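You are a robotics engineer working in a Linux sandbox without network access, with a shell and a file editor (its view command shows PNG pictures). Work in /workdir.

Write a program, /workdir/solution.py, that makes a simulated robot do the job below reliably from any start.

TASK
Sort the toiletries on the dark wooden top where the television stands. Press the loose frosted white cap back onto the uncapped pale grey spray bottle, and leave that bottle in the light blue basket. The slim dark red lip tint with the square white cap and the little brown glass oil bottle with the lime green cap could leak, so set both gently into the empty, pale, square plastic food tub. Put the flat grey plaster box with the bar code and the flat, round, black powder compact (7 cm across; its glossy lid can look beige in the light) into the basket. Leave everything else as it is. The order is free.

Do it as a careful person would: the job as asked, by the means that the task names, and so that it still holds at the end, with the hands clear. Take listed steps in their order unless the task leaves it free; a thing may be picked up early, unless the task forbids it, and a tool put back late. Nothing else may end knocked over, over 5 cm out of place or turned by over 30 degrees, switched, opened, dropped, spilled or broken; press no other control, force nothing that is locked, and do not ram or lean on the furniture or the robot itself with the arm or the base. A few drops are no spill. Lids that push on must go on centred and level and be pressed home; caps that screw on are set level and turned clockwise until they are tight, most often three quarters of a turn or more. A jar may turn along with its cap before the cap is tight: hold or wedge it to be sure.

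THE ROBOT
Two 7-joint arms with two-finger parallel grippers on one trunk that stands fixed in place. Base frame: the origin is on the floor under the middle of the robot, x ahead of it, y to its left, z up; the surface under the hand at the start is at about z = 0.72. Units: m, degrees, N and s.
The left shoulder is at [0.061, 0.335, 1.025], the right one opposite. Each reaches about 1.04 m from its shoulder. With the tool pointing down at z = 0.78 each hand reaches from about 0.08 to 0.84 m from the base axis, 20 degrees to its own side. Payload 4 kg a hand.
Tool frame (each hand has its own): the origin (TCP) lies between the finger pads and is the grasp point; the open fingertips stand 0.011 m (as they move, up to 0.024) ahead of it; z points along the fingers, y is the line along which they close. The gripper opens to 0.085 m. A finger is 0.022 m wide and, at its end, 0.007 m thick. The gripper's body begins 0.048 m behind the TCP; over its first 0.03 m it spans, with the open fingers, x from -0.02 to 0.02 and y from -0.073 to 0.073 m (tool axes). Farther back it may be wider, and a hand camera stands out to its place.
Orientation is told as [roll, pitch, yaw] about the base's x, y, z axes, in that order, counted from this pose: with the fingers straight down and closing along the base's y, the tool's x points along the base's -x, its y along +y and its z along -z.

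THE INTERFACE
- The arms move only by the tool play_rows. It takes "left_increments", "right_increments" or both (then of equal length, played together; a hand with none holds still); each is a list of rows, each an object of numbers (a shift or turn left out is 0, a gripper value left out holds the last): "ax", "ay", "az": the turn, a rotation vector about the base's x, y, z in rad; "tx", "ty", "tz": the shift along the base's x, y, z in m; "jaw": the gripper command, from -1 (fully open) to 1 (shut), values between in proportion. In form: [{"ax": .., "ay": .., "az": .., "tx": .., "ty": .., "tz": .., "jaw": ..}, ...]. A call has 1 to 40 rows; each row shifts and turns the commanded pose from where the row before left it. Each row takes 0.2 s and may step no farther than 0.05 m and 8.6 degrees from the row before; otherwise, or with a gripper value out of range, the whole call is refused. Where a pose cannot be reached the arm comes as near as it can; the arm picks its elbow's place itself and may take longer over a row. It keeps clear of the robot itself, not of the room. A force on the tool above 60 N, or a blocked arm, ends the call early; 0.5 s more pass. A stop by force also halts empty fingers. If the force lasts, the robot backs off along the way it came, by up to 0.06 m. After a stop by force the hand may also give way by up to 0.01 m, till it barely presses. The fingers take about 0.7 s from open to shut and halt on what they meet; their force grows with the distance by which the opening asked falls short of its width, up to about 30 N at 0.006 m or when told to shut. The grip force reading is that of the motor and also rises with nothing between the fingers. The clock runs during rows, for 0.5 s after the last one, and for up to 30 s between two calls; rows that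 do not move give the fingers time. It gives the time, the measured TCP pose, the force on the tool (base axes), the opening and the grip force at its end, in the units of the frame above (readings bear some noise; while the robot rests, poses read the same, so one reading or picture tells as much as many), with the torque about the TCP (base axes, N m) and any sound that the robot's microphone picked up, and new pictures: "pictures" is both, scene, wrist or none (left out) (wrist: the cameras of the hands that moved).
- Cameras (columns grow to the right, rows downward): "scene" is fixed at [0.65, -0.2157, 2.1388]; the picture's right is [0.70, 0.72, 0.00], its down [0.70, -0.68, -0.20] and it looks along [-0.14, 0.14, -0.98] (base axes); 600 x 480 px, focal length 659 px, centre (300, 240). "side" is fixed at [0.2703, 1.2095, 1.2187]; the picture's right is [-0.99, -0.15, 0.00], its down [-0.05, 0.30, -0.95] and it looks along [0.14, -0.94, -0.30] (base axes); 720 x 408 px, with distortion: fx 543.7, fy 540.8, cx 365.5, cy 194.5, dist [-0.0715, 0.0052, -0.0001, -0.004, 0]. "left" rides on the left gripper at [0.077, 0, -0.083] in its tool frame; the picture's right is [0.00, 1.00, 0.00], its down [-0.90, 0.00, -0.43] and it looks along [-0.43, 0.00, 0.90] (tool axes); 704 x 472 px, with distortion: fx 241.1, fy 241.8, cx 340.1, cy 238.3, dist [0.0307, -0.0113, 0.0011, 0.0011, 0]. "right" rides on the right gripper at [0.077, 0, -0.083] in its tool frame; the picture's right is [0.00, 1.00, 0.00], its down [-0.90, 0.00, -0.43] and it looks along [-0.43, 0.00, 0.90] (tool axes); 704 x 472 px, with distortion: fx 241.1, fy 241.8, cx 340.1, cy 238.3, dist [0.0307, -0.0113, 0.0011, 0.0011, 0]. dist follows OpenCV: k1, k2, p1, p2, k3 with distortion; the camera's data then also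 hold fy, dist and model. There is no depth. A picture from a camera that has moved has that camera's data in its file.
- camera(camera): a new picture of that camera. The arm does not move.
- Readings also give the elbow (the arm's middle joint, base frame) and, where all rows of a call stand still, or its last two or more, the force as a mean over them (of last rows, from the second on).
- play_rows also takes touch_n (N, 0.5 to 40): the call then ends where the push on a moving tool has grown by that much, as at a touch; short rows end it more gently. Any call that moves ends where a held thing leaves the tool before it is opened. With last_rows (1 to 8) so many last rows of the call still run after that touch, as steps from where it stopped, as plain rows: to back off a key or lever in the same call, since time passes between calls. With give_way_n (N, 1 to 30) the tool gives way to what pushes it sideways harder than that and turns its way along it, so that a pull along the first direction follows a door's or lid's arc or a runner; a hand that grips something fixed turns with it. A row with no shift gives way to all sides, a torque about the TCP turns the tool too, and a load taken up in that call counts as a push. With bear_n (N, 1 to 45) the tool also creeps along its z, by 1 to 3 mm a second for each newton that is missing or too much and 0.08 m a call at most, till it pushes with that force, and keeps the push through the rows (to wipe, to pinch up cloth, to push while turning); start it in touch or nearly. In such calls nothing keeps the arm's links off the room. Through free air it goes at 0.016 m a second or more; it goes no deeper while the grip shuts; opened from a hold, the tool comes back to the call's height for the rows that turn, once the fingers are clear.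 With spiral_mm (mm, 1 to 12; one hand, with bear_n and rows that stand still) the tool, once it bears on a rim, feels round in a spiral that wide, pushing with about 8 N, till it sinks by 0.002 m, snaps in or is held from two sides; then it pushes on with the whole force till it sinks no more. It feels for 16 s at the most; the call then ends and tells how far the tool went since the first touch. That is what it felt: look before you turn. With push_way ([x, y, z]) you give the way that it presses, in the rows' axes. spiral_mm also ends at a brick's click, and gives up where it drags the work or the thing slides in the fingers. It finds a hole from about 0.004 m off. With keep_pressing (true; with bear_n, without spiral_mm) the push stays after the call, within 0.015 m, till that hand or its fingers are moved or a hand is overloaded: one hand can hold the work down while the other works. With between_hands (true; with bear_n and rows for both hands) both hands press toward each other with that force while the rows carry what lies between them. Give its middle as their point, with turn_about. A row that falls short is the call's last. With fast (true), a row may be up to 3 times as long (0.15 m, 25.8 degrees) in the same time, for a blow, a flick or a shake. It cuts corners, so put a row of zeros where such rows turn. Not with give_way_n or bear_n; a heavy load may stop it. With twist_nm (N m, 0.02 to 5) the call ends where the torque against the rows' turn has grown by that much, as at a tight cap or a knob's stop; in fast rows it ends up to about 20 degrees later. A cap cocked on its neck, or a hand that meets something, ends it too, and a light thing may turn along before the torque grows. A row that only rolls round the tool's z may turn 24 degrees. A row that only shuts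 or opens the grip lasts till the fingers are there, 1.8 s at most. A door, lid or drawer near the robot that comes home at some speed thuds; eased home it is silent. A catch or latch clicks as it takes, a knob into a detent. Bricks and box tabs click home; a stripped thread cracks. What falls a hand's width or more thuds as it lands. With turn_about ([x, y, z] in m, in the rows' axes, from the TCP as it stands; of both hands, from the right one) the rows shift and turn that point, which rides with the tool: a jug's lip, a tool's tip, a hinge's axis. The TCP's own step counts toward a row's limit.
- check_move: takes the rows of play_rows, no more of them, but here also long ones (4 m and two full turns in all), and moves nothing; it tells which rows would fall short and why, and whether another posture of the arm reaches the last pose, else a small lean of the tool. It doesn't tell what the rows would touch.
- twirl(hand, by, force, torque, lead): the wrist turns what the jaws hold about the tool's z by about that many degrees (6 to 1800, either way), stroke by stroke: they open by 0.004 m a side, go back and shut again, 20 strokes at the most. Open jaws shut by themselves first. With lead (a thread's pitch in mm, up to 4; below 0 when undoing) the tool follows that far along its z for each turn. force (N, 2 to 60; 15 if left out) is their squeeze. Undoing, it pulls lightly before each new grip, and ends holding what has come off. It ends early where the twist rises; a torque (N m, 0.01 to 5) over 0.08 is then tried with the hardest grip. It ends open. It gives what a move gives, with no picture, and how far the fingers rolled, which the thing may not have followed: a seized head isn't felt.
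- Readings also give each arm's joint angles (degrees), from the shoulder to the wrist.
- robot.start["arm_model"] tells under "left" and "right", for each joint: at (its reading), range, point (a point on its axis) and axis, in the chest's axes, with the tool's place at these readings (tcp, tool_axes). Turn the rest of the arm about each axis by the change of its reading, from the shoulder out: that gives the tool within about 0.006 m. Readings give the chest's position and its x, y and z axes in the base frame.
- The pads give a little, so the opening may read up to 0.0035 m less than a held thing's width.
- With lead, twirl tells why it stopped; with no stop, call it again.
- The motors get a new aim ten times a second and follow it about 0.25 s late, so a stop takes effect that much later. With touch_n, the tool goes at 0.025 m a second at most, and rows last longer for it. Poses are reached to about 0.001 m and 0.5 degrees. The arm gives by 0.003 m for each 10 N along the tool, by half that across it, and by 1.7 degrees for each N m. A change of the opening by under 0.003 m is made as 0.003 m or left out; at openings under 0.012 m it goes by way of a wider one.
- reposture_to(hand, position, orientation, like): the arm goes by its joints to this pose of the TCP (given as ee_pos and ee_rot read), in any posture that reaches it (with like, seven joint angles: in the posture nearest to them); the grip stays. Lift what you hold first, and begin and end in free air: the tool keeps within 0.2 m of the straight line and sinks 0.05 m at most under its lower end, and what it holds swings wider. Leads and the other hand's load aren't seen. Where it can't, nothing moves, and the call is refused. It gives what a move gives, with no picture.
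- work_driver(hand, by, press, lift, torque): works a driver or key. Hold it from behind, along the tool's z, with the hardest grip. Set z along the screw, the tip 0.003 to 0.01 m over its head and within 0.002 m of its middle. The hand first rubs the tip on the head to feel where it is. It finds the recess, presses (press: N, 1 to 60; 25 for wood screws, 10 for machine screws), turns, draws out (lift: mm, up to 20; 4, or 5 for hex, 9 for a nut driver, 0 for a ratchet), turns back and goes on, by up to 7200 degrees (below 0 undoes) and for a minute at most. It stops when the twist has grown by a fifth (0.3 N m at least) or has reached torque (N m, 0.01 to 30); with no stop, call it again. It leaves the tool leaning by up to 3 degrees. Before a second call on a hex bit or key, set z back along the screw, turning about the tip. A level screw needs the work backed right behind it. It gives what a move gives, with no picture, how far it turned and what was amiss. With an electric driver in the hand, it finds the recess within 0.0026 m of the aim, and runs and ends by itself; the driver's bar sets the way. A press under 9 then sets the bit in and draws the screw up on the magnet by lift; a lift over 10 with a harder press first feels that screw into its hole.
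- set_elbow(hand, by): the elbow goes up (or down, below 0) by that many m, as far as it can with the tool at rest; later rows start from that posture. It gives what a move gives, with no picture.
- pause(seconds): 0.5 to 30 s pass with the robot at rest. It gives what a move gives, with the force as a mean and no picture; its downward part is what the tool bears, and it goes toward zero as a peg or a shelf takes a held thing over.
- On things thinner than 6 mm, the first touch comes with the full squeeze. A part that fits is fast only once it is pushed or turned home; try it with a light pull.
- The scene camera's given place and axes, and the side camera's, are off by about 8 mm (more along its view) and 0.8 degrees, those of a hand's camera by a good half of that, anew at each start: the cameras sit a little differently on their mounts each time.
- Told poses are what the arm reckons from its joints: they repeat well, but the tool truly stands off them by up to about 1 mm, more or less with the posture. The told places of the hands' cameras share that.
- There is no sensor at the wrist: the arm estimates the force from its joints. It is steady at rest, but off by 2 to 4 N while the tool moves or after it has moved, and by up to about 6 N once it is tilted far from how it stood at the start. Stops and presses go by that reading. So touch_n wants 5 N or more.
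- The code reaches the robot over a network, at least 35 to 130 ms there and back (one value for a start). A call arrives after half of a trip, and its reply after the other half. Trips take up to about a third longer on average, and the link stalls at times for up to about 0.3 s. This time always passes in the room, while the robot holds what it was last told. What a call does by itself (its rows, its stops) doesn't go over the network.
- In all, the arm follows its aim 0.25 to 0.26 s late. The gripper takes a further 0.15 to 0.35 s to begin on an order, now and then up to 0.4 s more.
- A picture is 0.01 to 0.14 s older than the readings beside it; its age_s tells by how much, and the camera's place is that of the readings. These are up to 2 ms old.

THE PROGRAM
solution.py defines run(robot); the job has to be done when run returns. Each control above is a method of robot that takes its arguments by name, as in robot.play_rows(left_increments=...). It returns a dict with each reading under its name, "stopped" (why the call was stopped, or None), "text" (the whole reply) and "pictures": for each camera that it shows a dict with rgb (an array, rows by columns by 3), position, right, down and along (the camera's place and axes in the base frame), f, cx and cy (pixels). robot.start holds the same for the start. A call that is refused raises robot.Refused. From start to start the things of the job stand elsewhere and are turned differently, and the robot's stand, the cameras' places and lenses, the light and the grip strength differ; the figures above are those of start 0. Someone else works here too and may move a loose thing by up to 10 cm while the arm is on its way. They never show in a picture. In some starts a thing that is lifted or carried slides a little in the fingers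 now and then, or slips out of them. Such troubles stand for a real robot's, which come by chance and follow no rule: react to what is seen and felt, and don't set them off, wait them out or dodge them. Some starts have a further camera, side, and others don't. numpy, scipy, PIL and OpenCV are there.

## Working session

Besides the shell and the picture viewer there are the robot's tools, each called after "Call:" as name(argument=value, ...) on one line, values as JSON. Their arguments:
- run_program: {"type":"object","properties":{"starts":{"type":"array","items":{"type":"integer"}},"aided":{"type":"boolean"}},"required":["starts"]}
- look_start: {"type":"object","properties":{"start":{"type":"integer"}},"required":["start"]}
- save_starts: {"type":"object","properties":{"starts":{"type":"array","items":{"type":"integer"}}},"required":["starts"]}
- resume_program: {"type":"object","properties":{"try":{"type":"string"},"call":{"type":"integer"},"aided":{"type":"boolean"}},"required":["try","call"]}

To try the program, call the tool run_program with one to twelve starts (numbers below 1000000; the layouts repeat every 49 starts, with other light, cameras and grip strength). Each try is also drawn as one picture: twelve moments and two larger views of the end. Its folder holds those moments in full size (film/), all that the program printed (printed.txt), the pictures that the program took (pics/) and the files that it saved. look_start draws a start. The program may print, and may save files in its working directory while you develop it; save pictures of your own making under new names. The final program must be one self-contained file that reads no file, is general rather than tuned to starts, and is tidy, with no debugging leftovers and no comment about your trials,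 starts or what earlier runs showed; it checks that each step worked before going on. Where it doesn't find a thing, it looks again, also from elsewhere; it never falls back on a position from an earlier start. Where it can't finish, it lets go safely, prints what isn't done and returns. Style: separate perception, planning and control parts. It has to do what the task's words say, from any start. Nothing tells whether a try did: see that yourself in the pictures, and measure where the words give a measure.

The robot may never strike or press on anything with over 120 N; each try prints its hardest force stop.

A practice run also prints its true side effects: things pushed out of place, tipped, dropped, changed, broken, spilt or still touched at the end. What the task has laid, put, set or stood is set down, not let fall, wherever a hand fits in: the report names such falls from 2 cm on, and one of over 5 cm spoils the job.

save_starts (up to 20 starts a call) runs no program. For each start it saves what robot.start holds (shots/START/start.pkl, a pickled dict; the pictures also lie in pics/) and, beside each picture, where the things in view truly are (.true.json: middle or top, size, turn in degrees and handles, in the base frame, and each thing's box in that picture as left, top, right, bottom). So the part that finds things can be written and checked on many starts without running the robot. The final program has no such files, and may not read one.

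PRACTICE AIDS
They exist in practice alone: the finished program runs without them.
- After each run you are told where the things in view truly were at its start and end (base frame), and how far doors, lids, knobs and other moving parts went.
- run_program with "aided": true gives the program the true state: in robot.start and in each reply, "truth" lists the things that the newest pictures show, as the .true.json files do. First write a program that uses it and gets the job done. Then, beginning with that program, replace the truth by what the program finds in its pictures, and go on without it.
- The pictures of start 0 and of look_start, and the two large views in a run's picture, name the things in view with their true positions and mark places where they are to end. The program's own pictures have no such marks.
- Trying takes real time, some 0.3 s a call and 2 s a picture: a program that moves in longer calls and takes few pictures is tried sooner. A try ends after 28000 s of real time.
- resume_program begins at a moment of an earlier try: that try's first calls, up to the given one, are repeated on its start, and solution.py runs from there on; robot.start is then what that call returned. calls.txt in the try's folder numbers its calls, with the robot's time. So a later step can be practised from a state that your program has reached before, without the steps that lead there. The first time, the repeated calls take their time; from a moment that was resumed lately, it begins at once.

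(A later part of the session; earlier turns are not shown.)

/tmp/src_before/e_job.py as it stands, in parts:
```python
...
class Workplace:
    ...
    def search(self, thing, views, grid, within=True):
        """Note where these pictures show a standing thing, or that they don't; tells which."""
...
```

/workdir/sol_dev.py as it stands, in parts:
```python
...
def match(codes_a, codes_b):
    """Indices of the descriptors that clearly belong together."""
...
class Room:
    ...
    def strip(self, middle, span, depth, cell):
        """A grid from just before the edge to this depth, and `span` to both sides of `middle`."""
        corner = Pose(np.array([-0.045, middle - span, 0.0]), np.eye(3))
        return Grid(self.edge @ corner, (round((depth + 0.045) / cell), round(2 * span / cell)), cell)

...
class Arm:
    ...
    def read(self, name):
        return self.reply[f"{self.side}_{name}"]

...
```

```bash
cd /workdir && python - <<'EOF'
import glob,re
n=0
for f in sorted(glob.glob('runs/0[23]*/log.txt')):
    if f[5:8] in('026','027','028','029','025'): tag='(inj?)'
    else: tag=''
    L=open(f).read().splitlines(); last=None
    for l in L:
        m=re.match(r'\s*([\d.]+) confirm#\d+ (.*?) (True|False)',l)
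        if ' grip ' in l: g=l; name=last
        if m: last=m.group(2)
        m=re.search(r'in hand#(\d+) err \[(.*?)\] tilt (\S+) seen ([\d.]+) \[(.*?)\]',l)
        if m:
            n+=1; e=list(map(float,m.group(2).split(','))); s=list(map(float,m.group(5).split(',')))
            if abs(e[2]-(2 if name=='oil bottle' else 0))>2.5 or abs(s[2])>2.5 or abs(e[0])>3 or abs(e[1])>3: print(f[5:-8],tag,name,'grip@',g.split()[0],l.strip()[:100])
print(n)
EOF
grep -h 'HOLD OK' runs/*/log.txt | head; grep -A12 'lip tint True' runs/035_start4920/log.txt | grep -B4 -A3 slipped | cut -c1-170 | head -20
```

```text
020_start11  cap grip@ 81.4 84.7   in hand#21 err [0.6, -1.9, 0.2] tilt 0 seen 0.58 [-1.4, 2.6, -3.4]
020_start11  lip tint grip@ 160.1 165.6   in hand#33 err [1.7, 0.1, 0.1] tilt 0 seen 0.97 [-2.5, -3.0, -7.5]
020_start11  plaster box grip@ 198.1 203.0   in hand#40 err [-3.1, 1.2, 0.3] tilt 0 seen 0.98 [0.2, -0.1, -0.1]
020_start21  cap grip@ 80.3 84.4   in hand#21 err [-0.9, -1.9, 0.1] tilt 0 seen 0.79 [0.8, 2.7, -4.6]
020_start21  oil bottle grip@ 142.2 146.3   in hand#26 err [0.1, 0.0, 2.5] tilt 1 seen 1.00 [0.0, -0.6, -3.3]
020_start21  lip tint grip@ 177.8 183.2   in hand#33 err [1.1, 1.1, 0.4] tilt 0 seen 0.94 [-0.6, 0.0, 5.1]
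020_start22  cap grip@ 80.1 87.8   in hand#20 err [2.1, 1.7, -0.3] tilt 0 seen 0.87 [-0.9, -1.8, -2.8]
020_start22  cap grip@ 80.1 138.4   in hand#23 err [2.1, 1.9, -0.1] tilt 1 seen 0.84 [-1.7, -2.0, -2.8]
020_start22  lip tint grip@ 233.1 237.4   in hand#35 err [1.9, -0.6, -0.4] tilt 0 seen 0.99 [2.5, 0.9, 5.0]
020_start32  cap grip@ 72.1 77.7   in hand#21 err [1.1, 2.6, -3.8] tilt 1 seen 0.96 [-2.5, -2.4, -0.5]
020_start32  oil bottle grip@ 131.8 134.9   in hand#26 err [-1.3, -0.1, 2.2] tilt 1 seen 1.00 [0.2, 0.3, -3.4]
020_start36  cap grip@ 76.4 80.2   in hand#22 err [0.1, -2.5, -0.2] tilt 0 seen 0.74 [-0.3, 3.0, -4.9]
020_start36  cap grip@ 76.4 92.8   in hand#23 err [-0.2, 1.1, -5.0] tilt 0 seen 0.80 [0.2, -1.0, 1.7]
020_start36  cap grip@ 76.4 114.0   in hand#24 err [-0.3, -0.3, -5.8] tilt 3 seen 0.79 [1.1, -2.0, 4.8]
020_start36  lip tint grip@ 225.9 232.2   in hand#37 err [0.9, -0.8, 0.7] tilt 0 seen 1.00 [-0.6, 0.1, 5.7]
020_start46  lip tint grip@ 180.9 187.2   in hand#34 err [2.1, 0.1, 0.0] tilt 0 seen 0.81 [-2.8, -4.8, -4.8]
020_start46  powder compact grip@ 256.5 260.7   in hand#48 err [0.6, -0.1, 0.0] tilt 0 seen 0.86 [1.8, -0.7, 2.9]
021_start52  lip tint grip@ 291.6 296.8   in hand#68 err [-0.4, 0.3, 9.8] tilt 1 seen 0.95 [0.0, -0.1, -13.3]
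021_start52  lip tint grip@ 291.6 305.2   in hand#69 err [0.1, 0.9, -4.4] tilt 1 seen 0.95 [0.0, 0.0, -0.1]
021_start52  powder compact grip@ 334.5 338.8   in hand#76 err [-0.5, -0.0, 3.8] tilt 1 seen 0.92 [-0.0, -0.0, -4.9]
021_start61  powder compact grip@ 199.0 202.7   in hand#39 err [-0.1, 0.4, 3.3] tilt 1 seen 0.88 [-0.0, -0.0, -4.1]
021_start65  oil bottle grip@ 134.2 138.9   in hand#25 err [0.3, -0.0, 1.9] tilt 1 seen 1.00 [-0.0, 0.1, -4.0]
021_start68  lip tint grip@ 170.9 179.4   in hand#33 err [1.1, 0.1, 0.2] tilt 0 seen 0.88 [0.0, -0.0, 6.6]
021_start68  lip tint grip@ 170.9 187.9   in hand#34 err [-0.0, 0.6, 6.8] tilt 0 seen 1.00 [0.0, 0.0, -3.8]
021_start75  lip tint grip@ 155.5 160.1   in hand#34 err [-0.3, -0.7, -0.6] tilt 0 seen 1.00 [-0.0, 0.0, -4.7]
024_start100  lip tint grip@ 174.5 181.4   in hand#34 err [-0.3, -0.6, 1.0] tilt 0 seen 0.95 [-0.1, -0.0, -11.3]
024_start100  plaster box grip@ 247.6 255.8   in hand#48 err [-2.6, 2.3, 5.0] tilt 3 seen 0.58 [-0.0, -0.0, -4.4]
024_start102  plaster box grip@ 232.5 239.5   in hand#47 err [-1.5, 1.2, 5.3] tilt 1 seen 0.95 [-0.0, -0.0, -5.3]
024_start103  oil bottle grip@ 142.5 150.7   in hand#27 err [0.7, 0.7, 2.3] tilt 1 seen 1.00 [-0.0, 0.0, 3.5]
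024_start105  oil bottle grip@ 130.5 135.5   in hand#26 err [2.8, -0.8, 2.8] tilt 2 seen 1.00 [0.0, -0.0, 14.2]
024_start105  lip tint grip@ 167.7 174.4   in hand#33 err [1.3, -1.2, 9.4] tilt 1 seen 0.81 [0.0, 0.0, -8.1]
024_start105  powder compact grip@ 203.2 209.7   in hand#40 err [-0.7, -0.4, 9.9] tilt 1 seen 0.92 [0.0, 0.0, -10.5]
024_start105  plaster box grip@ 236.2 244.6   in hand#47 err [-1.6, 1.5, 6.2] tilt 1 seen 0.90 [0.0, -0.0, -5.7]
024_start106  lip tint grip@ 178.8 186.9   in hand#34 err [0.6, 0.8, 7.5] tilt 1 seen 0.65 [-0.0, 0.0, -4.7]
024_start106  powder compact grip@ 211.7 218.2   in hand#41 err [-3.4, 0.8, -0.3] tilt 2 seen 0.90 [3.1, -0.8, 0.5]
026_start108 (inj?) oil bottle grip@ 169.3 172.8   in hand#34 err [-0.8, -1.1, 22.7] tilt 1 seen 0.00 [0.0, 0.0, 20.0]
026_start108 (inj?) lip tint grip@ 299.2 309.2   in hand#63 err [-0.4, -0.5, -1.1] tilt 0 seen 1.00 [-0.1, -0.1, -9.0]
026_start108 (inj?) plaster box grip@ 387.0 399.6   in hand#81 err [0.2, 0.1, 4.1] tilt 1 seen 1.00 [-0.0, -0.0, -4.7]
026_start110 (inj?) cap grip@ 90.6 98.1   in hand#25 err [0.2, -0.8, -3.7] tilt 1 seen 0.67 [0.0, 0.0, 2.8]
026_start114 (inj?) oil bottle grip@ 151.9 165.8   in hand#33 err [0.6, 0.3, 2.0] tilt 1 seen 1.00 [-0.0, -0.1, -6.5]
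026_start114 (inj?) oil bottle grip@ 151.9 167.4   in hand#34 err [0.7, 0.1, -4.5] tilt 1 seen 1.00 [-0.1, -0.1, -0.6]
026_start114 (inj?) oil bottle grip@ 151.9 169.2   in hand#35 err [1.6, -0.2, -3.7] tilt 1 seen 1.00 [0.0, -0.1, 0.4]
026_start114 (inj?) oil bottle grip@ 151.9 170.7   in hand#36 err [1.2, 0.9, -4.9] tilt 1 seen 1.00 [-0.0, 0.0, -0.1]
026_start114 (inj?) oil bottle grip@ 151.9 180.2   in hand#37 err [-0.5, 0.5, -4.6] tilt 1 seen 1.00 [-0.0, 0.1, 0.1]
026_start133 (inj?) oil bottle grip@ 155.9 196.9   in hand#39 err [-3.6, -2.5, 2.0] tilt 3 seen 0.96 [0.0, 0.0, -3.7]
026_start133 (inj?) powder compact grip@ 290.0 299.7   in hand#58 err [0.4, 0.1, 5.7] tilt 0 seen 0.84 [0.1, -0.0, -7.3]
027_start102 (inj?) cap grip@ 66.6 100.8   in hand#23 err [2.3, 3.5, -0.9] tilt 11 seen 0.80 [4.5, 8.5, 11.2]
027_start102 (inj?) cap grip@ 66.6 126.7   in hand#24 err [-0.6, 2.8, -15.8] tilt 122 seen 0.40 [-0.0, 0.0, -28.4]
027_start102 (inj?) cap grip@ 66.6 128.6   in hand#25 err [-0.6, 3.1, -15.6] tilt 122 seen 0.36 [-0.0, 0.0, 3.0]
027_start102 (inj?) cap grip@ 66.6 130.2   in hand#26 err [0.4, 2.5, -15.8] tilt 122 seen 0.28 [-0.0, 0.0, -28.3]
027_start102 (inj?) cap grip@ 66.6 131.5   in hand#27 err [-0.8, 3.3, -15.8] tilt 122 seen 0.35 [0.0, -0.0, 3.1]
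027_start110 (inj?) cap grip@ 200.2 228.7   in hand#46 err [0.5, -0.5, -4.0] tilt 0 seen 0.72 [-0.0, 0.0, 3.1]
030_start158  oil bottle grip@ 229.5 233.4   in hand#48 err [-5.8, 1.9, 1.5] tilt 0 seen 0.94 [-0.0, -0.0, 0.1]
030_start158  plaster box grip@ 342.7 353.0   in hand#69 err [-2.3, 2.1, 9.1] tilt 2 seen 0.81 [-0.0, -0.0, -9.2]
030_start159  oil bottle grip@ 148.1 165.2   in hand#25 err [2.3, -3.3, 2.1] tilt 1 seen 0.90 [-0.0, 0.0, 0.3]
030_start159  lip tint grip@ 199.3 210.1   in hand#32 err [0.0, 0.7, 9.8] tilt 1 seen 0.86 [0.0, 0.0, -7.2]
030_start159  powder compact grip@ 318.2 334.7   in hand#59 err [-1.1, -0.9, 3.5] tilt 0 seen 0.69 [-0.0, 0.0, -7.6]
030_start166  lip tint grip@ 174.3 185.0   in hand#33 err [-0.1, 1.3, 1.2] tilt 0 seen 1.00 [-0.1, 0.1, 6.1]
030_start174  powder compact grip@ 216.0 227.7   in hand#40 err [-1.5, 0.8, 0.3] tilt 0 seen 0.68 [0.0, -0.0, -5.9]
030_start184  powder compact grip@ 342.5 350.4   in hand#61 err [-0.8, 2.0, -0.7] tilt 0 seen 0.60 [0.0, 0.0, -15.2]
030_start191  lip tint grip@ 175.1 184.2   in hand#34 err [-0.6, -0.7, -0.2] tilt 0 seen 1.00 [0.0, -0.1, 3.6]
032_start1009  oil bottle grip@ 168.2 172.9   in hand#27 err [0.5, -0.2, 2.4] tilt 1 seen 1.00 [0.0, 0.1, -9.7]
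032_start1010  oil bottle grip@ 133.5 144.6   in hand#26 err [0.4, 0.6, 1.9] tilt 1 seen 1.00 [-0.1, -0.1, -4.1]
032_start1010  lip tint grip@ 174.9 183.5   in hand#33 err [1.2, 0.1, 0.2] tilt 0 seen 1.00 [-0.1, -0.0, 3.6]
032_start1010  lip tint grip@ 174.9 190.7   in hand#34 err [0.9, -0.3, 3.1] tilt 0 seen 1.00 [0.1, 0.0, 1.4]
032_start1011  cap grip@ 80.3 97.9   in hand#21 err [-0.1, -0.1, -0.4] tilt 0 seen 0.89 [0.0, 0.0, -34.5]
032_start163  oil bottle grip@ 152.8 160.0   in hand#25 err [-0.2, 0.8, 2.4] tilt 0 seen 1.00 [-0.0, -0.0, -6.5]
032_start184  cap grip@ 79.3 88.8   in hand#22 err [-0.0, -0.7, -1.3] tilt 2 seen 0.50 [-0.0, 0.0, -32.0]
032_start184  plaster box grip@ 272.2 286.3   in hand#48 err [-1.4, 1.7, 4.6] tilt 3 seen 0.71 [-0.0, 0.0, -5.4]
032_start997  cap grip@ 95.6 103.8   in hand#21 err [0.3, -0.1, -1.1] tilt 0 seen 0.41 [-0.0, -0.0, -34.9]
032_start997  lip tint grip@ 271.9 281.4   in hand#53 err [-0.1, 0.8, 0.8] tilt 0 seen 1.00 [-0.0, 0.1, -4.0]
033_start1011  oil bottle grip@ 157.2 164.6   in hand#26 err [-0.3, 0.0, 1.4] tilt 0 seen 0.81 [0.0, -0.0, -2.6]
033_start1011  lip tint grip@ 247.8 252.9   in hand#40 err [1.2, -0.1, 0.2] tilt 0 seen 0.88 [-0.0, 0.0, 7.5]
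033_start1011  plaster box grip@ 329.2 340.4   in hand#54 err [-0.8, 0.1, 1.8] tilt 4 seen 0.97 [-0.0, 0.0, -2.8]
033_start34  lip tint grip@ 242.9 248.8   in hand#41 err [1.3, 0.2, 0.5] tilt 0 seen 0.94 [-0.0, 0.0, 3.0]
033_start38  oil bottle grip@ 132.5 141.6   in hand#26 err [-0.5, 0.5, 1.8] tilt 0 seen 1.00 [0.1, 0.0, -5.9]
035_start4900  powder compact grip@ 236.9 249.0   in hand#41 err [-0.9, -0.4, 0.3] tilt 0 seen 0.60 [0.0, -0.0, -5.7]
035_start4900  plaster box grip@ 277.2 287.5   in hand#48 err [-0.6, -0.3, 5.1] tilt 6 seen 0.62 [-0.0, -0.0, -4.7]
035_start4920  oil bottle grip@ 147.6 159.0   in hand#27 err [-0.6, 1.7, 2.8] tilt 1 seen 1.00 [-0.0, 0.0, -6.2]
035_start4920  plaster box grip@ 383.3 392.4   in hand#76 err [0.0, 1.2, 2.8] tilt 3 seen 0.88 [-0.0, 0.0, -2.9]
317
 71.3   HOLD OK r [0.4717, -0.1692, 0.8157] h-80 l0 q[1, 39, -102] F[-0.6, -1.4, -2.7] o0.0369/9
321.8   HOLD OK l [0.4409, 0.6144, 0.7662] h90 l-1 q[-21, 39, -35] F[-0.6, 0.1, -2.1] o0.0680/22
 82.8   HOLD OK l [0.5528, -0.1107, 0.7821] h-90 l8 q[11, 57, 45] F[1.3, -0.4, -0.7] o0.0363/11
191.9 confirm#32 lip tint True 1.00 1.00 err [-0.2, -0.2, -0.0] tilt 0
193.2   grip r [0.7065, 0.0869, 0.8302] h70 l38 q[4, 34, 51] F[-1.1, -0.4, 1.2] o0.0180/16
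193.2 confirm#33 lip tint True 1.00 0.88 err [-0.1, -0.0, -0.0] tilt 0
194.8    X#190 play_rows stopped in row 5 (right hand): the held thing left the tool; the commanded pose is now the measured one
198.3 !! Trouble the lip tint slipped out of the fingers
254.0 confirm#50 basket True 0.90 1.00 err [0.2, 1.5, -0.0] tilt 0
254.0 locate basket err [0.2, 1.5, -0.0] tilt 0 None
254.0 confirm#50 tub True 1.00 1.00 err [-0.7, 1.0, 0.0] tilt 0
```

```bash
cd /workdir; ls; wc -l src/*.py; cat src/e_job.py
```

```text
build.py
dev
lib_truth.py
pics
runs
shots
sol_dev.py
solution.py
src
start0
tmp.py
  258 src/a_common.py
  535 src/b_perception.py
  579 src/c_planning.py
  175 src/d_control.py
  408 src/e_job.py
 1955 total


# ======================================================================================
# The job
# ======================================================================================

ATTEMPTS = 9            # for each thing
PATIENCE = 6            # after so many of them, the other things come first
SURE = 0.5              # the least score at which a sighting counts where the thing is expected
FOUND = 0.6             # the least score at which it counts anywhere else
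STILL = 0.006           # a thing that is seen farther than this from its place has been moved


class Workplace:
    """The arms and what they know of the room: getting about and looking round."""

    def __init__(self, robot):
        self.arms = {side: Arm(robot, side) for side in HANDS}
        pictures = robot.start["pictures"]
        views = [View(side, pictures[side], arm.pose, arm.opening) for side, arm in self.arms.items()]
        views.append(View("scene", pictures["scene"]))
        self.room = Room(find_front_edge(views))
        self.middle = find_blue_patch(views, self.room.edge)
        self.surveys = 0
        self.handled = set()

    @property
    def sides(self):
        """The arms whose cameras are known well enough to work by."""
        return [side for side, arm in self.arms.items() if arm.mount_error is not None]

    def travel(self, arm, end):
        rise, across, sink = plan_path(self.room, arm.side, arm.pose, end, arm.opening, arm.roll, arm.hold)
        if np.linalg.norm(rise.p[-1] - arm.pose.p) > 0.003:
            arm.follow(rise, 2)
        arm.follow(across)
        if np.linalg.norm(end.p - across.p[-1]) > 0.003:
            arm.follow(sink, 2)
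        arm.raise_elbow()

    def park(self, arm, others=()):
        """Bring an arm to rest, clear of the other one's way through these tool poses."""
        other = self.arms[other_side(arm.side)]
        for parking in plan_parking(self.room, arm.side, arm.pose, [other.pose, *others])[:6]:
            with suppress(OutOfReach):
                if np.linalg.norm(parking.p - arm.pose.p) > 0.03 or arm.wound_up:
                    self.travel(arm, parking)
                if arm.wound_up:
                    arm.unwind()
                return

    def make_way(self, arm, tools):
        self.park(self.arms[other_side(arm.side)], tools)

    def get_ready(self):
        """Bring both hands level to the front of the top, where it is safe to turn them."""
        for arm in self.arms.values():
            depth = self.room.depth(arm.pose.p)
            if depth > 0.04:
                arm.go(arm.pose.shifted((0.03 - depth) * self.room.edge.R[:, 0]), 4)
        for arm in self.arms.values():
            if arm.wound_up:
                self.park(arm)

    def take_pictures(self, span):
        """Pictures of the top from a row of places along its edge, which differ from survey to survey."""
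        room, views = self.room, []
        for side, stations in plan_stations(room, HANDS, self.middle, span).items():
            arm, own = self.arms[side], []
            tools = [plan_survey_view(room, side, along, n) for n, along in enumerate(stations, self.surveys)]
            tools = [tool for tool in tools if tool is not None]
            self.make_way(arm, tools)
            arm.open_to(FULL_OPENING)
            for tool in tools:
                with suppress(OutOfReach):
                    self.travel(arm, tool)
                    own.append(arm.picture())
            if arm.mount_error is None:
                arm.mount_error = find_mount_error(own)
            if arm.mount_error is not None:
                for view in own:
                    view.remount(arm.mount_error)
                views += own
        self.surveys += 1
        if not views:
            raise Trouble("the top could not be seen")
        return views

    def survey(self, wanted):
        """Look the whole top over, find the wanted things on it and measure the relief of the rest."""
        room = self.room
        span = 0.6 if self.surveys and any(thing not in room.things for thing in wanted) else 0.48
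        views = self.take_pictures(span)
        room.edge = find_front_edge(views)
        coarse, fine = (room.strip(self.middle, span + 0.22, 0.38, cell) for cell in (0.003, 0.0015))
        wall = find_wall(views, coarse)
        if wall is None:
            raise Trouble("the television could not be seen")
        reachable = np.arange(fine.shape[0])[:, None] < 2 * np.resize(wall.repeat(2), fine.shape[1]) - 8
        for thing in wanted:
            self.locate(thing, views, fine, reachable)
        room.set_relief(coarse, find_relief(views, coarse), wall, find_bare_wood(views, coarse))
        if BASKET in room.things:
            self.middle = room.along(room.things[BASKET].p)

    def locate(self, thing, views, grid, within):
        """Note where these pictures show a thing, or that they don't; tells which."""
        room = self.room
        if thing in room.things and self.confirm(thing, views_of(room.things[thing].p, views)):
            return True
        last = room.things.pop(thing, None)
        on_top, in_basket = sighting_on_top(thing, views, grid, within), None
        if thing in self.handled and GOALS[thing] is BASKET and BASKET in room.things:
            in_basket = sighting_in_basket(thing, room.things[BASKET], views)
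        expected = last is not None and room.contains(BASKET, last.p)
        if on_top and on_top.score > max(FOUND, in_basket.support if in_basket else 0.0):
            foot = TOP if thing.rim else room.foot_height(on_top.pose.p)
            room.things[thing] = fit_outline(thing, Pose(at_height(on_top.pose.p, foot), on_top.pose.R), views)[0]
        elif in_basket and in_basket.support > (SURE if expected else FOUND):
            top = in_basket.pose.p + thing.height * in_basket.pose.R[:, 2]
            room.things[thing] = Pose(top - thing.height * UP, about_z(in_basket.pose.yaw))
        return thing in room.things

    def confirm(self, thing, views):
        """Whether the pictures show the thing about where it was; if so, its pose is put right."""
        last = self.room.things[thing]
        seen = examine(thing, last, views, reach=0.004)
        if seen.support < SURE or level_distance(seen.pose.p, last.p) > STILL:
            return False
        self.room.things[thing] = seen.pose
        return True

    def look(self, arm):
        """A picture of the room. A held thing is checked for having slid in the fingers, and masked."""
        view = arm.picture()
        if arm.hold:
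            thing = arm.hold.thing
            seen = sighting_in_fingers(thing, arm.load, view, arm.hold.overlap)
            if seen.support > SURE and np.linalg.norm(seen.pose.p - arm.load.p) > 0.002:
                arm.hold = arm.hold.found_at(arm.pose, seen.pose)
            foot = load_points(thing)
            view.hide(arm.load.apply(np.vstack([foot, foot + thing.height * UP])), 4)
        return view

    def glances(self, arm, thing, count, distance, axes=None):
        """So many pictures of the place where a thing should be, with the hand turned to these axes."""
        target, views = self.room.things[thing].p + thing.height * UP, []
        axes = arm.pose.R if axes is None else axes
        for tool in islice(plan_glances(self.room, arm.side, axes, target, distance, arm.opening, arm.hold), 8):
            with suppress(OutOfReach):
                self.travel(arm, tool)
                views.append(self.look(arm))
            if len(views) == count:
                break
        if not views:
            raise Trouble(f"no place from which to see the {thing.name}")
        return views

    def look_around(self, arm, thing, count=3):
        """Find a thing again from a few places above where it was, and with it what belongs in it."""
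        room, last = self.room, self.room.things[thing]
        views = self.glances(arm, thing, count, 0.22)
        grid = Grid.around(last.p, 0.14 + thing.top[0] / 2, 0.0015)
        near = np.linalg.norm((grid.places(0.0) - last.p)[..., :2], axis=-1) < 0.16
        held = arm.hold.thing if arm.hold else None
        contents = [other for other, pose in room.things.items()
                    if thing is TUB and other not in (TUB, held) and room.contains(TUB, pose.p)]
        for other in (thing, *contents):
            if not self.locate(other, views, grid, near):
                raise Trouble(f"the {other.name} is not where it should be")
        if thing is BASKET and level_distance(last.p, room.things[BASKET].p) > STILL:
            raise Trouble("the basket has been moved")


class Job:
    """The steps of the job, each with its check."""

    def __init__(self, robot):
        self.place = Workplace(robot)
        self.room, self.arms = self.place.room, self.place.arms
        self.asides = cycle([0.0, 0.0, 0.0015, -0.0015])    # how far beside the bottle's axis the cap is tried

    @property
    def capped(self):
        return any(arm.snapped for arm in self.arms.values())

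    def cap_is_over(self, height):
        """Whether the cap is known to be on the bottle, no more than this far above its seat."""
        cap, bottle = self.room.things.get(CAP), self.room.things.get(BOTTLE)
        if cap is None or bottle is None:
            return False
        return level_distance(cap.p, bottle.p) < 0.01 and cap.p[2] - bottle.p[2] < CAP_SEAT + height

    def is_done(self, thing):
        if thing is CAP:
            return self.capped
        return thing in self.room.things and self.room.contains(GOALS[thing], self.room.things[thing].p)

    def in_sight(self):
        """The things that a survey can find: not those that others may cover by now."""
        covered = [thing for thing, goal in GOALS.items() if goal is not TUB and self.is_done(thing)]
        if self.cap_is_over(0.03):
            covered.append(BOTTLE)
        return [thing for thing in THINGS if thing not in covered]

    def reach_for(self, arm, hold, pose):
        """Bring the open fingers down round a thing, looking on the way; False if it has been moved."""
        thing, room = hold.thing, self.room
        tool = hold.tool_at(pose)
        over = pose.p[2] + thing.height - tool.p[2] + fingertip(hold.wide) + 0.012
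        arm.open_to(min(arm.opening, hold.wide))
        self.place.travel(arm, tool.shifted((over + 0.04) * UP))
        arm.open_to(hold.wide)
        for above in (over, 0.0, None):
            before = room.things[thing]
            if not self.place.confirm(thing, [arm.picture()]):
                return False
            tool = room.things[thing] @ before.inverse() @ tool
            if above is None:
                return True
            arm.settle(Pose(at_height(tool.p, arm.pose.p[2]), tool.R), 0.0008)
            if arm.lower_to(tool.p[2] + above, 0.004) and arm.pose.p[2] > tool.p[2] + 0.003:
                return False

    def take(self, thing):
        """Pick the thing up with a hold that serves for its goal; gives the arm that holds it."""
        room = self.room
        for _ in range(4):
            move = plan_move(room, thing, self.place.sides)
            arm, hold = self.arms[move.side], move.hold
            self.place.make_way(arm, [hold.tool_at(move.start), hold.tool_at(move.end)])
            room.things[thing] = move.start
            if self.reach_for(arm, hold, move.start):
                arm.grip(hold)
                self.place.handled.add(thing)
                self.place.confirm(thing, [arm.picture()])
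                arm.hold = hold.found_at(arm.pose, room.things[thing])
                if move.final:
                    return arm
                self.stand(arm, move.end)
            self.place.look_around(arm, thing)
        raise Trouble(f"the fingers did not get round the {thing.name}")

    def aim(self, arm):
        """Carry the held thing near its goal and look at that; gives the pose in which to leave it."""
        thing, room = arm.hold.thing, self.room
        goal = GOALS[thing]
        for _ in range(3):
            pose, _ = plan_place(room, arm.side, arm.hold, goal_spots(room, thing))
            if pose is None:
                raise Trouble(f"no room for the {thing.name}")
            before = room.things[goal]
            views = self.place.glances(arm, goal, 1, 0.13 + goal.top[0] / 2, arm.hold.tool_at(pose).R)
            if self.place.confirm(goal, views):
                return room.things[goal] @ before.inverse() @ pose
            self.place.look_around(arm, goal)
        raise Trouble(f"the {goal.name} is not seen in the same place twice")

    def set_down(self, arm, pose, above, below):
        """Lower the held thing from so high above this pose to so far below; whether it came to bear."""
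        tool = arm.hold.tool_at(pose)
        self.place.travel(arm, tool.shifted(above * UP))
        arm.settle(tool.shifted(above * UP), 0.0007)
        return arm.lower_to(tool.p[2] + 0.012, 0.004) or arm.lower_to(tool.p[2] - below)

    def release(self, arm):
        """Let go of what is held, and rise clear of it."""
        hold, pose = arm.hold, arm.load
        self.room.things[hold.thing] = Pose(pose.p, about_z(pose.yaw))
        arm.open_to(hold.loose)
        arm.go(arm.pose.shifted((pose.p[2] + hold.thing.height + 0.04 - arm.pose.p[2]) * UP))

    def stand(self, arm, pose):
        """Leave the held thing standing on the top."""
        if not self.set_down(arm, pose, 0.03, 0.04) or arm.load.p[2] > pose.p[2] + 0.02:
            raise Trouble(f"the {arm.hold.thing.name} does not come to bear on the top")
        arm.hold = arm.hold.found_at(arm.pose, pose)
        self.release(arm)

    def put(self, thing):
        """Move a thing into its container, and see that it is there.

        What lies in the basket gives way before it can be felt, so the thing is only nestled into that.
        """
        arm, goal = self.take(thing), GOALS[thing]
        soft = goal is BASKET
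        for _ in range(3):
            pose = self.aim(arm)
            above = max(TOP + goal.height - pose.p[2], 0.0) + 0.025
            bears = self.set_down(arm, pose, above, 0.013 if soft else 0.04)
            if (bears or soft) and arm.load.p[2] < pose.p[2] + 0.025:
                break
        else:
            raise Trouble(f"the {thing.name} does not come to bear in the {goal.name}")
        self.release(arm)
        self.place.look_around(arm, thing if soft else goal, 2)
        if not self.is_done(thing):
            raise Trouble(f"the {thing.name} did not stay in the {goal.name}")

    def hook_cap(self, arm, seat):
        """Lower the held cap onto the collar, and hook it over that if it catches; whether it went down."""
        collar = seat.shifted((COLLAR - CAP_SEAT) * UP)
        if not self.set_down(arm, collar, 0.032, 0.018) or arm.load.p[2] > collar.p[2] + 0.008:
            return False
        if arm.load.p[2] > collar.p[2] - 0.006 and not arm.snapped:
            collar = Pose(at_height(collar.p, max(arm.load.p[2], collar.p[2] - 0.002)), collar.R)
            costs = hook_costs(self.room, arm.side, arm.hold, seat)
            tools = arm.hold.tool_at(collar @ hook(1 if costs[0] < costs[1] else -1))
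            arm.go(arm.hold.tool_at(collar.shifted(0.008 * UP)))
            arm.settle(tools[0], 0.0006)
            arm.feel_along(tools[1:])
            arm.lower_to(arm.hold.tool_at(collar).p[2] - 0.015)
        return arm.snapped or arm.load.p[2] < collar.p[2] - 0.006

    def seat_cap(self):
        """Bring the cap down over the bottle's collar. A miss may cock it in the fingers: it is taken anew."""
        arm = self.take(CAP)
        seat = self.aim(arm)
        if not self.hook_cap(arm, seat.shifted(next(self.asides) * seat.R[:, 1])):
            arm.go(arm.hold.tool_at(Pose(arm.load.p + 0.04 * UP, seat.R)))
            raise Trouble("the cap does not go over the bottle's collar")
        self.release(arm)
        self.room.things[CAP] = seat

    def press_cap(self):
        """Press the cap home with the shut fingertips, unless it stands too high to be over the collar."""
        cap = self.room.things[CAP]
        side, tool = plan_press(self.room, self.place.sides, cap.p + CAP.height * UP)
        arm = self.arms[side]
        self.place.make_way(arm, [tool])
        self.place.travel(arm, tool.shifted(0.04 * UP))
        arm.open_to(0.0)
        arm.settle(tool.shifted(0.018 * UP))
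        if not arm.lower_to(tool.p[2] - 0.008):
            raise Trouble("the cap is no longer on the bottle")
        too_high = arm.pose.p[2] - tool.p[2]
        if too_high > 0.007:
            self.room.things[CAP] = cap.shifted(too_high * UP)
        else:
            arm.press_until_snap(48)
        arm.go(arm.pose.shifted(0.05 * UP))
        if not self.capped:
            raise Trouble("the cap did not snap on")

    def do(self, thing):
        for needed in (thing, GOALS[thing]):
            if needed not in self.room.things:
                raise Trouble(f"the {needed.name} was not found")
        if thing is not CAP:
            self.put(thing)
            return
        if not self.cap_is_over(0.004):
            self.seat_cap()
        if not self.capped:
            self.press_cap()

    def put_aside(self, arm):
        """Stand the held thing on the top again; failing that, let it go on whatever bears it."""
        failed = []
        while arm.hold and len(failed) < 6:
            spots = spare_spots(self.room, arm.hold.thing, arm.load.p, failed, arm.load.yaw)
            pose, _ = plan_place(self.room, arm.side, arm.hold, spots)
            if pose is None:
                break
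            failed.append(pose.p)
            with suppress(Trouble):
                self.stand(arm, pose)
        with suppress(Trouble):
            if arm.hold and arm.lower_to(TOP):
                self.release(arm)

    def clear_hands(self):
        """Set down what is held, and bring both arms to rest."""
        for arm in sorted(self.arms.values(), key=lambda arm: arm.pose.p[2]):
            self.put_aside(arm)
            with suppress(Trouble):
                self.place.park(arm)

    def run(self):
        """Work through the steps, looking the top over again after each trouble; gives what is not done."""
        tries, troubles, unsure = dict.fromkeys(GOALS, 0), {}, True
        with suppress(Trouble):
            self.place.get_ready()
        while todo := [thing for thing in GOALS if not self.is_done(thing) and tries[thing] < ATTEMPTS]:
            thing = min(todo, key=lambda thing: tries[thing] // PATIENCE)
            tries[thing] += 1
            try:
                if unsure:
                    self.place.survey(self.in_sight())
                    unsure = False
                if not self.is_done(thing):
                    self.do(thing)
            except Trouble as trouble:
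                troubles[thing], unsure = trouble, True
                self.clear_hands()
                if any(arm.hold for arm in self.arms.values()):
                    break
        self.clear_hands()
        return {thing: troubles.get(thing, "not tried") for thing in GOALS if not self.is_done(thing)}


def run(robot):
    job = Job(robot)
    undone = job.run()
    for thing, trouble in undone.items():
        print(f"Not done: {thing.name} {'onto' if thing is CAP else 'into'} the {GOALS[thing].name} ({trouble})")
    if not undone:
        print("The bottle is capped and all four things are in their containers.")
```

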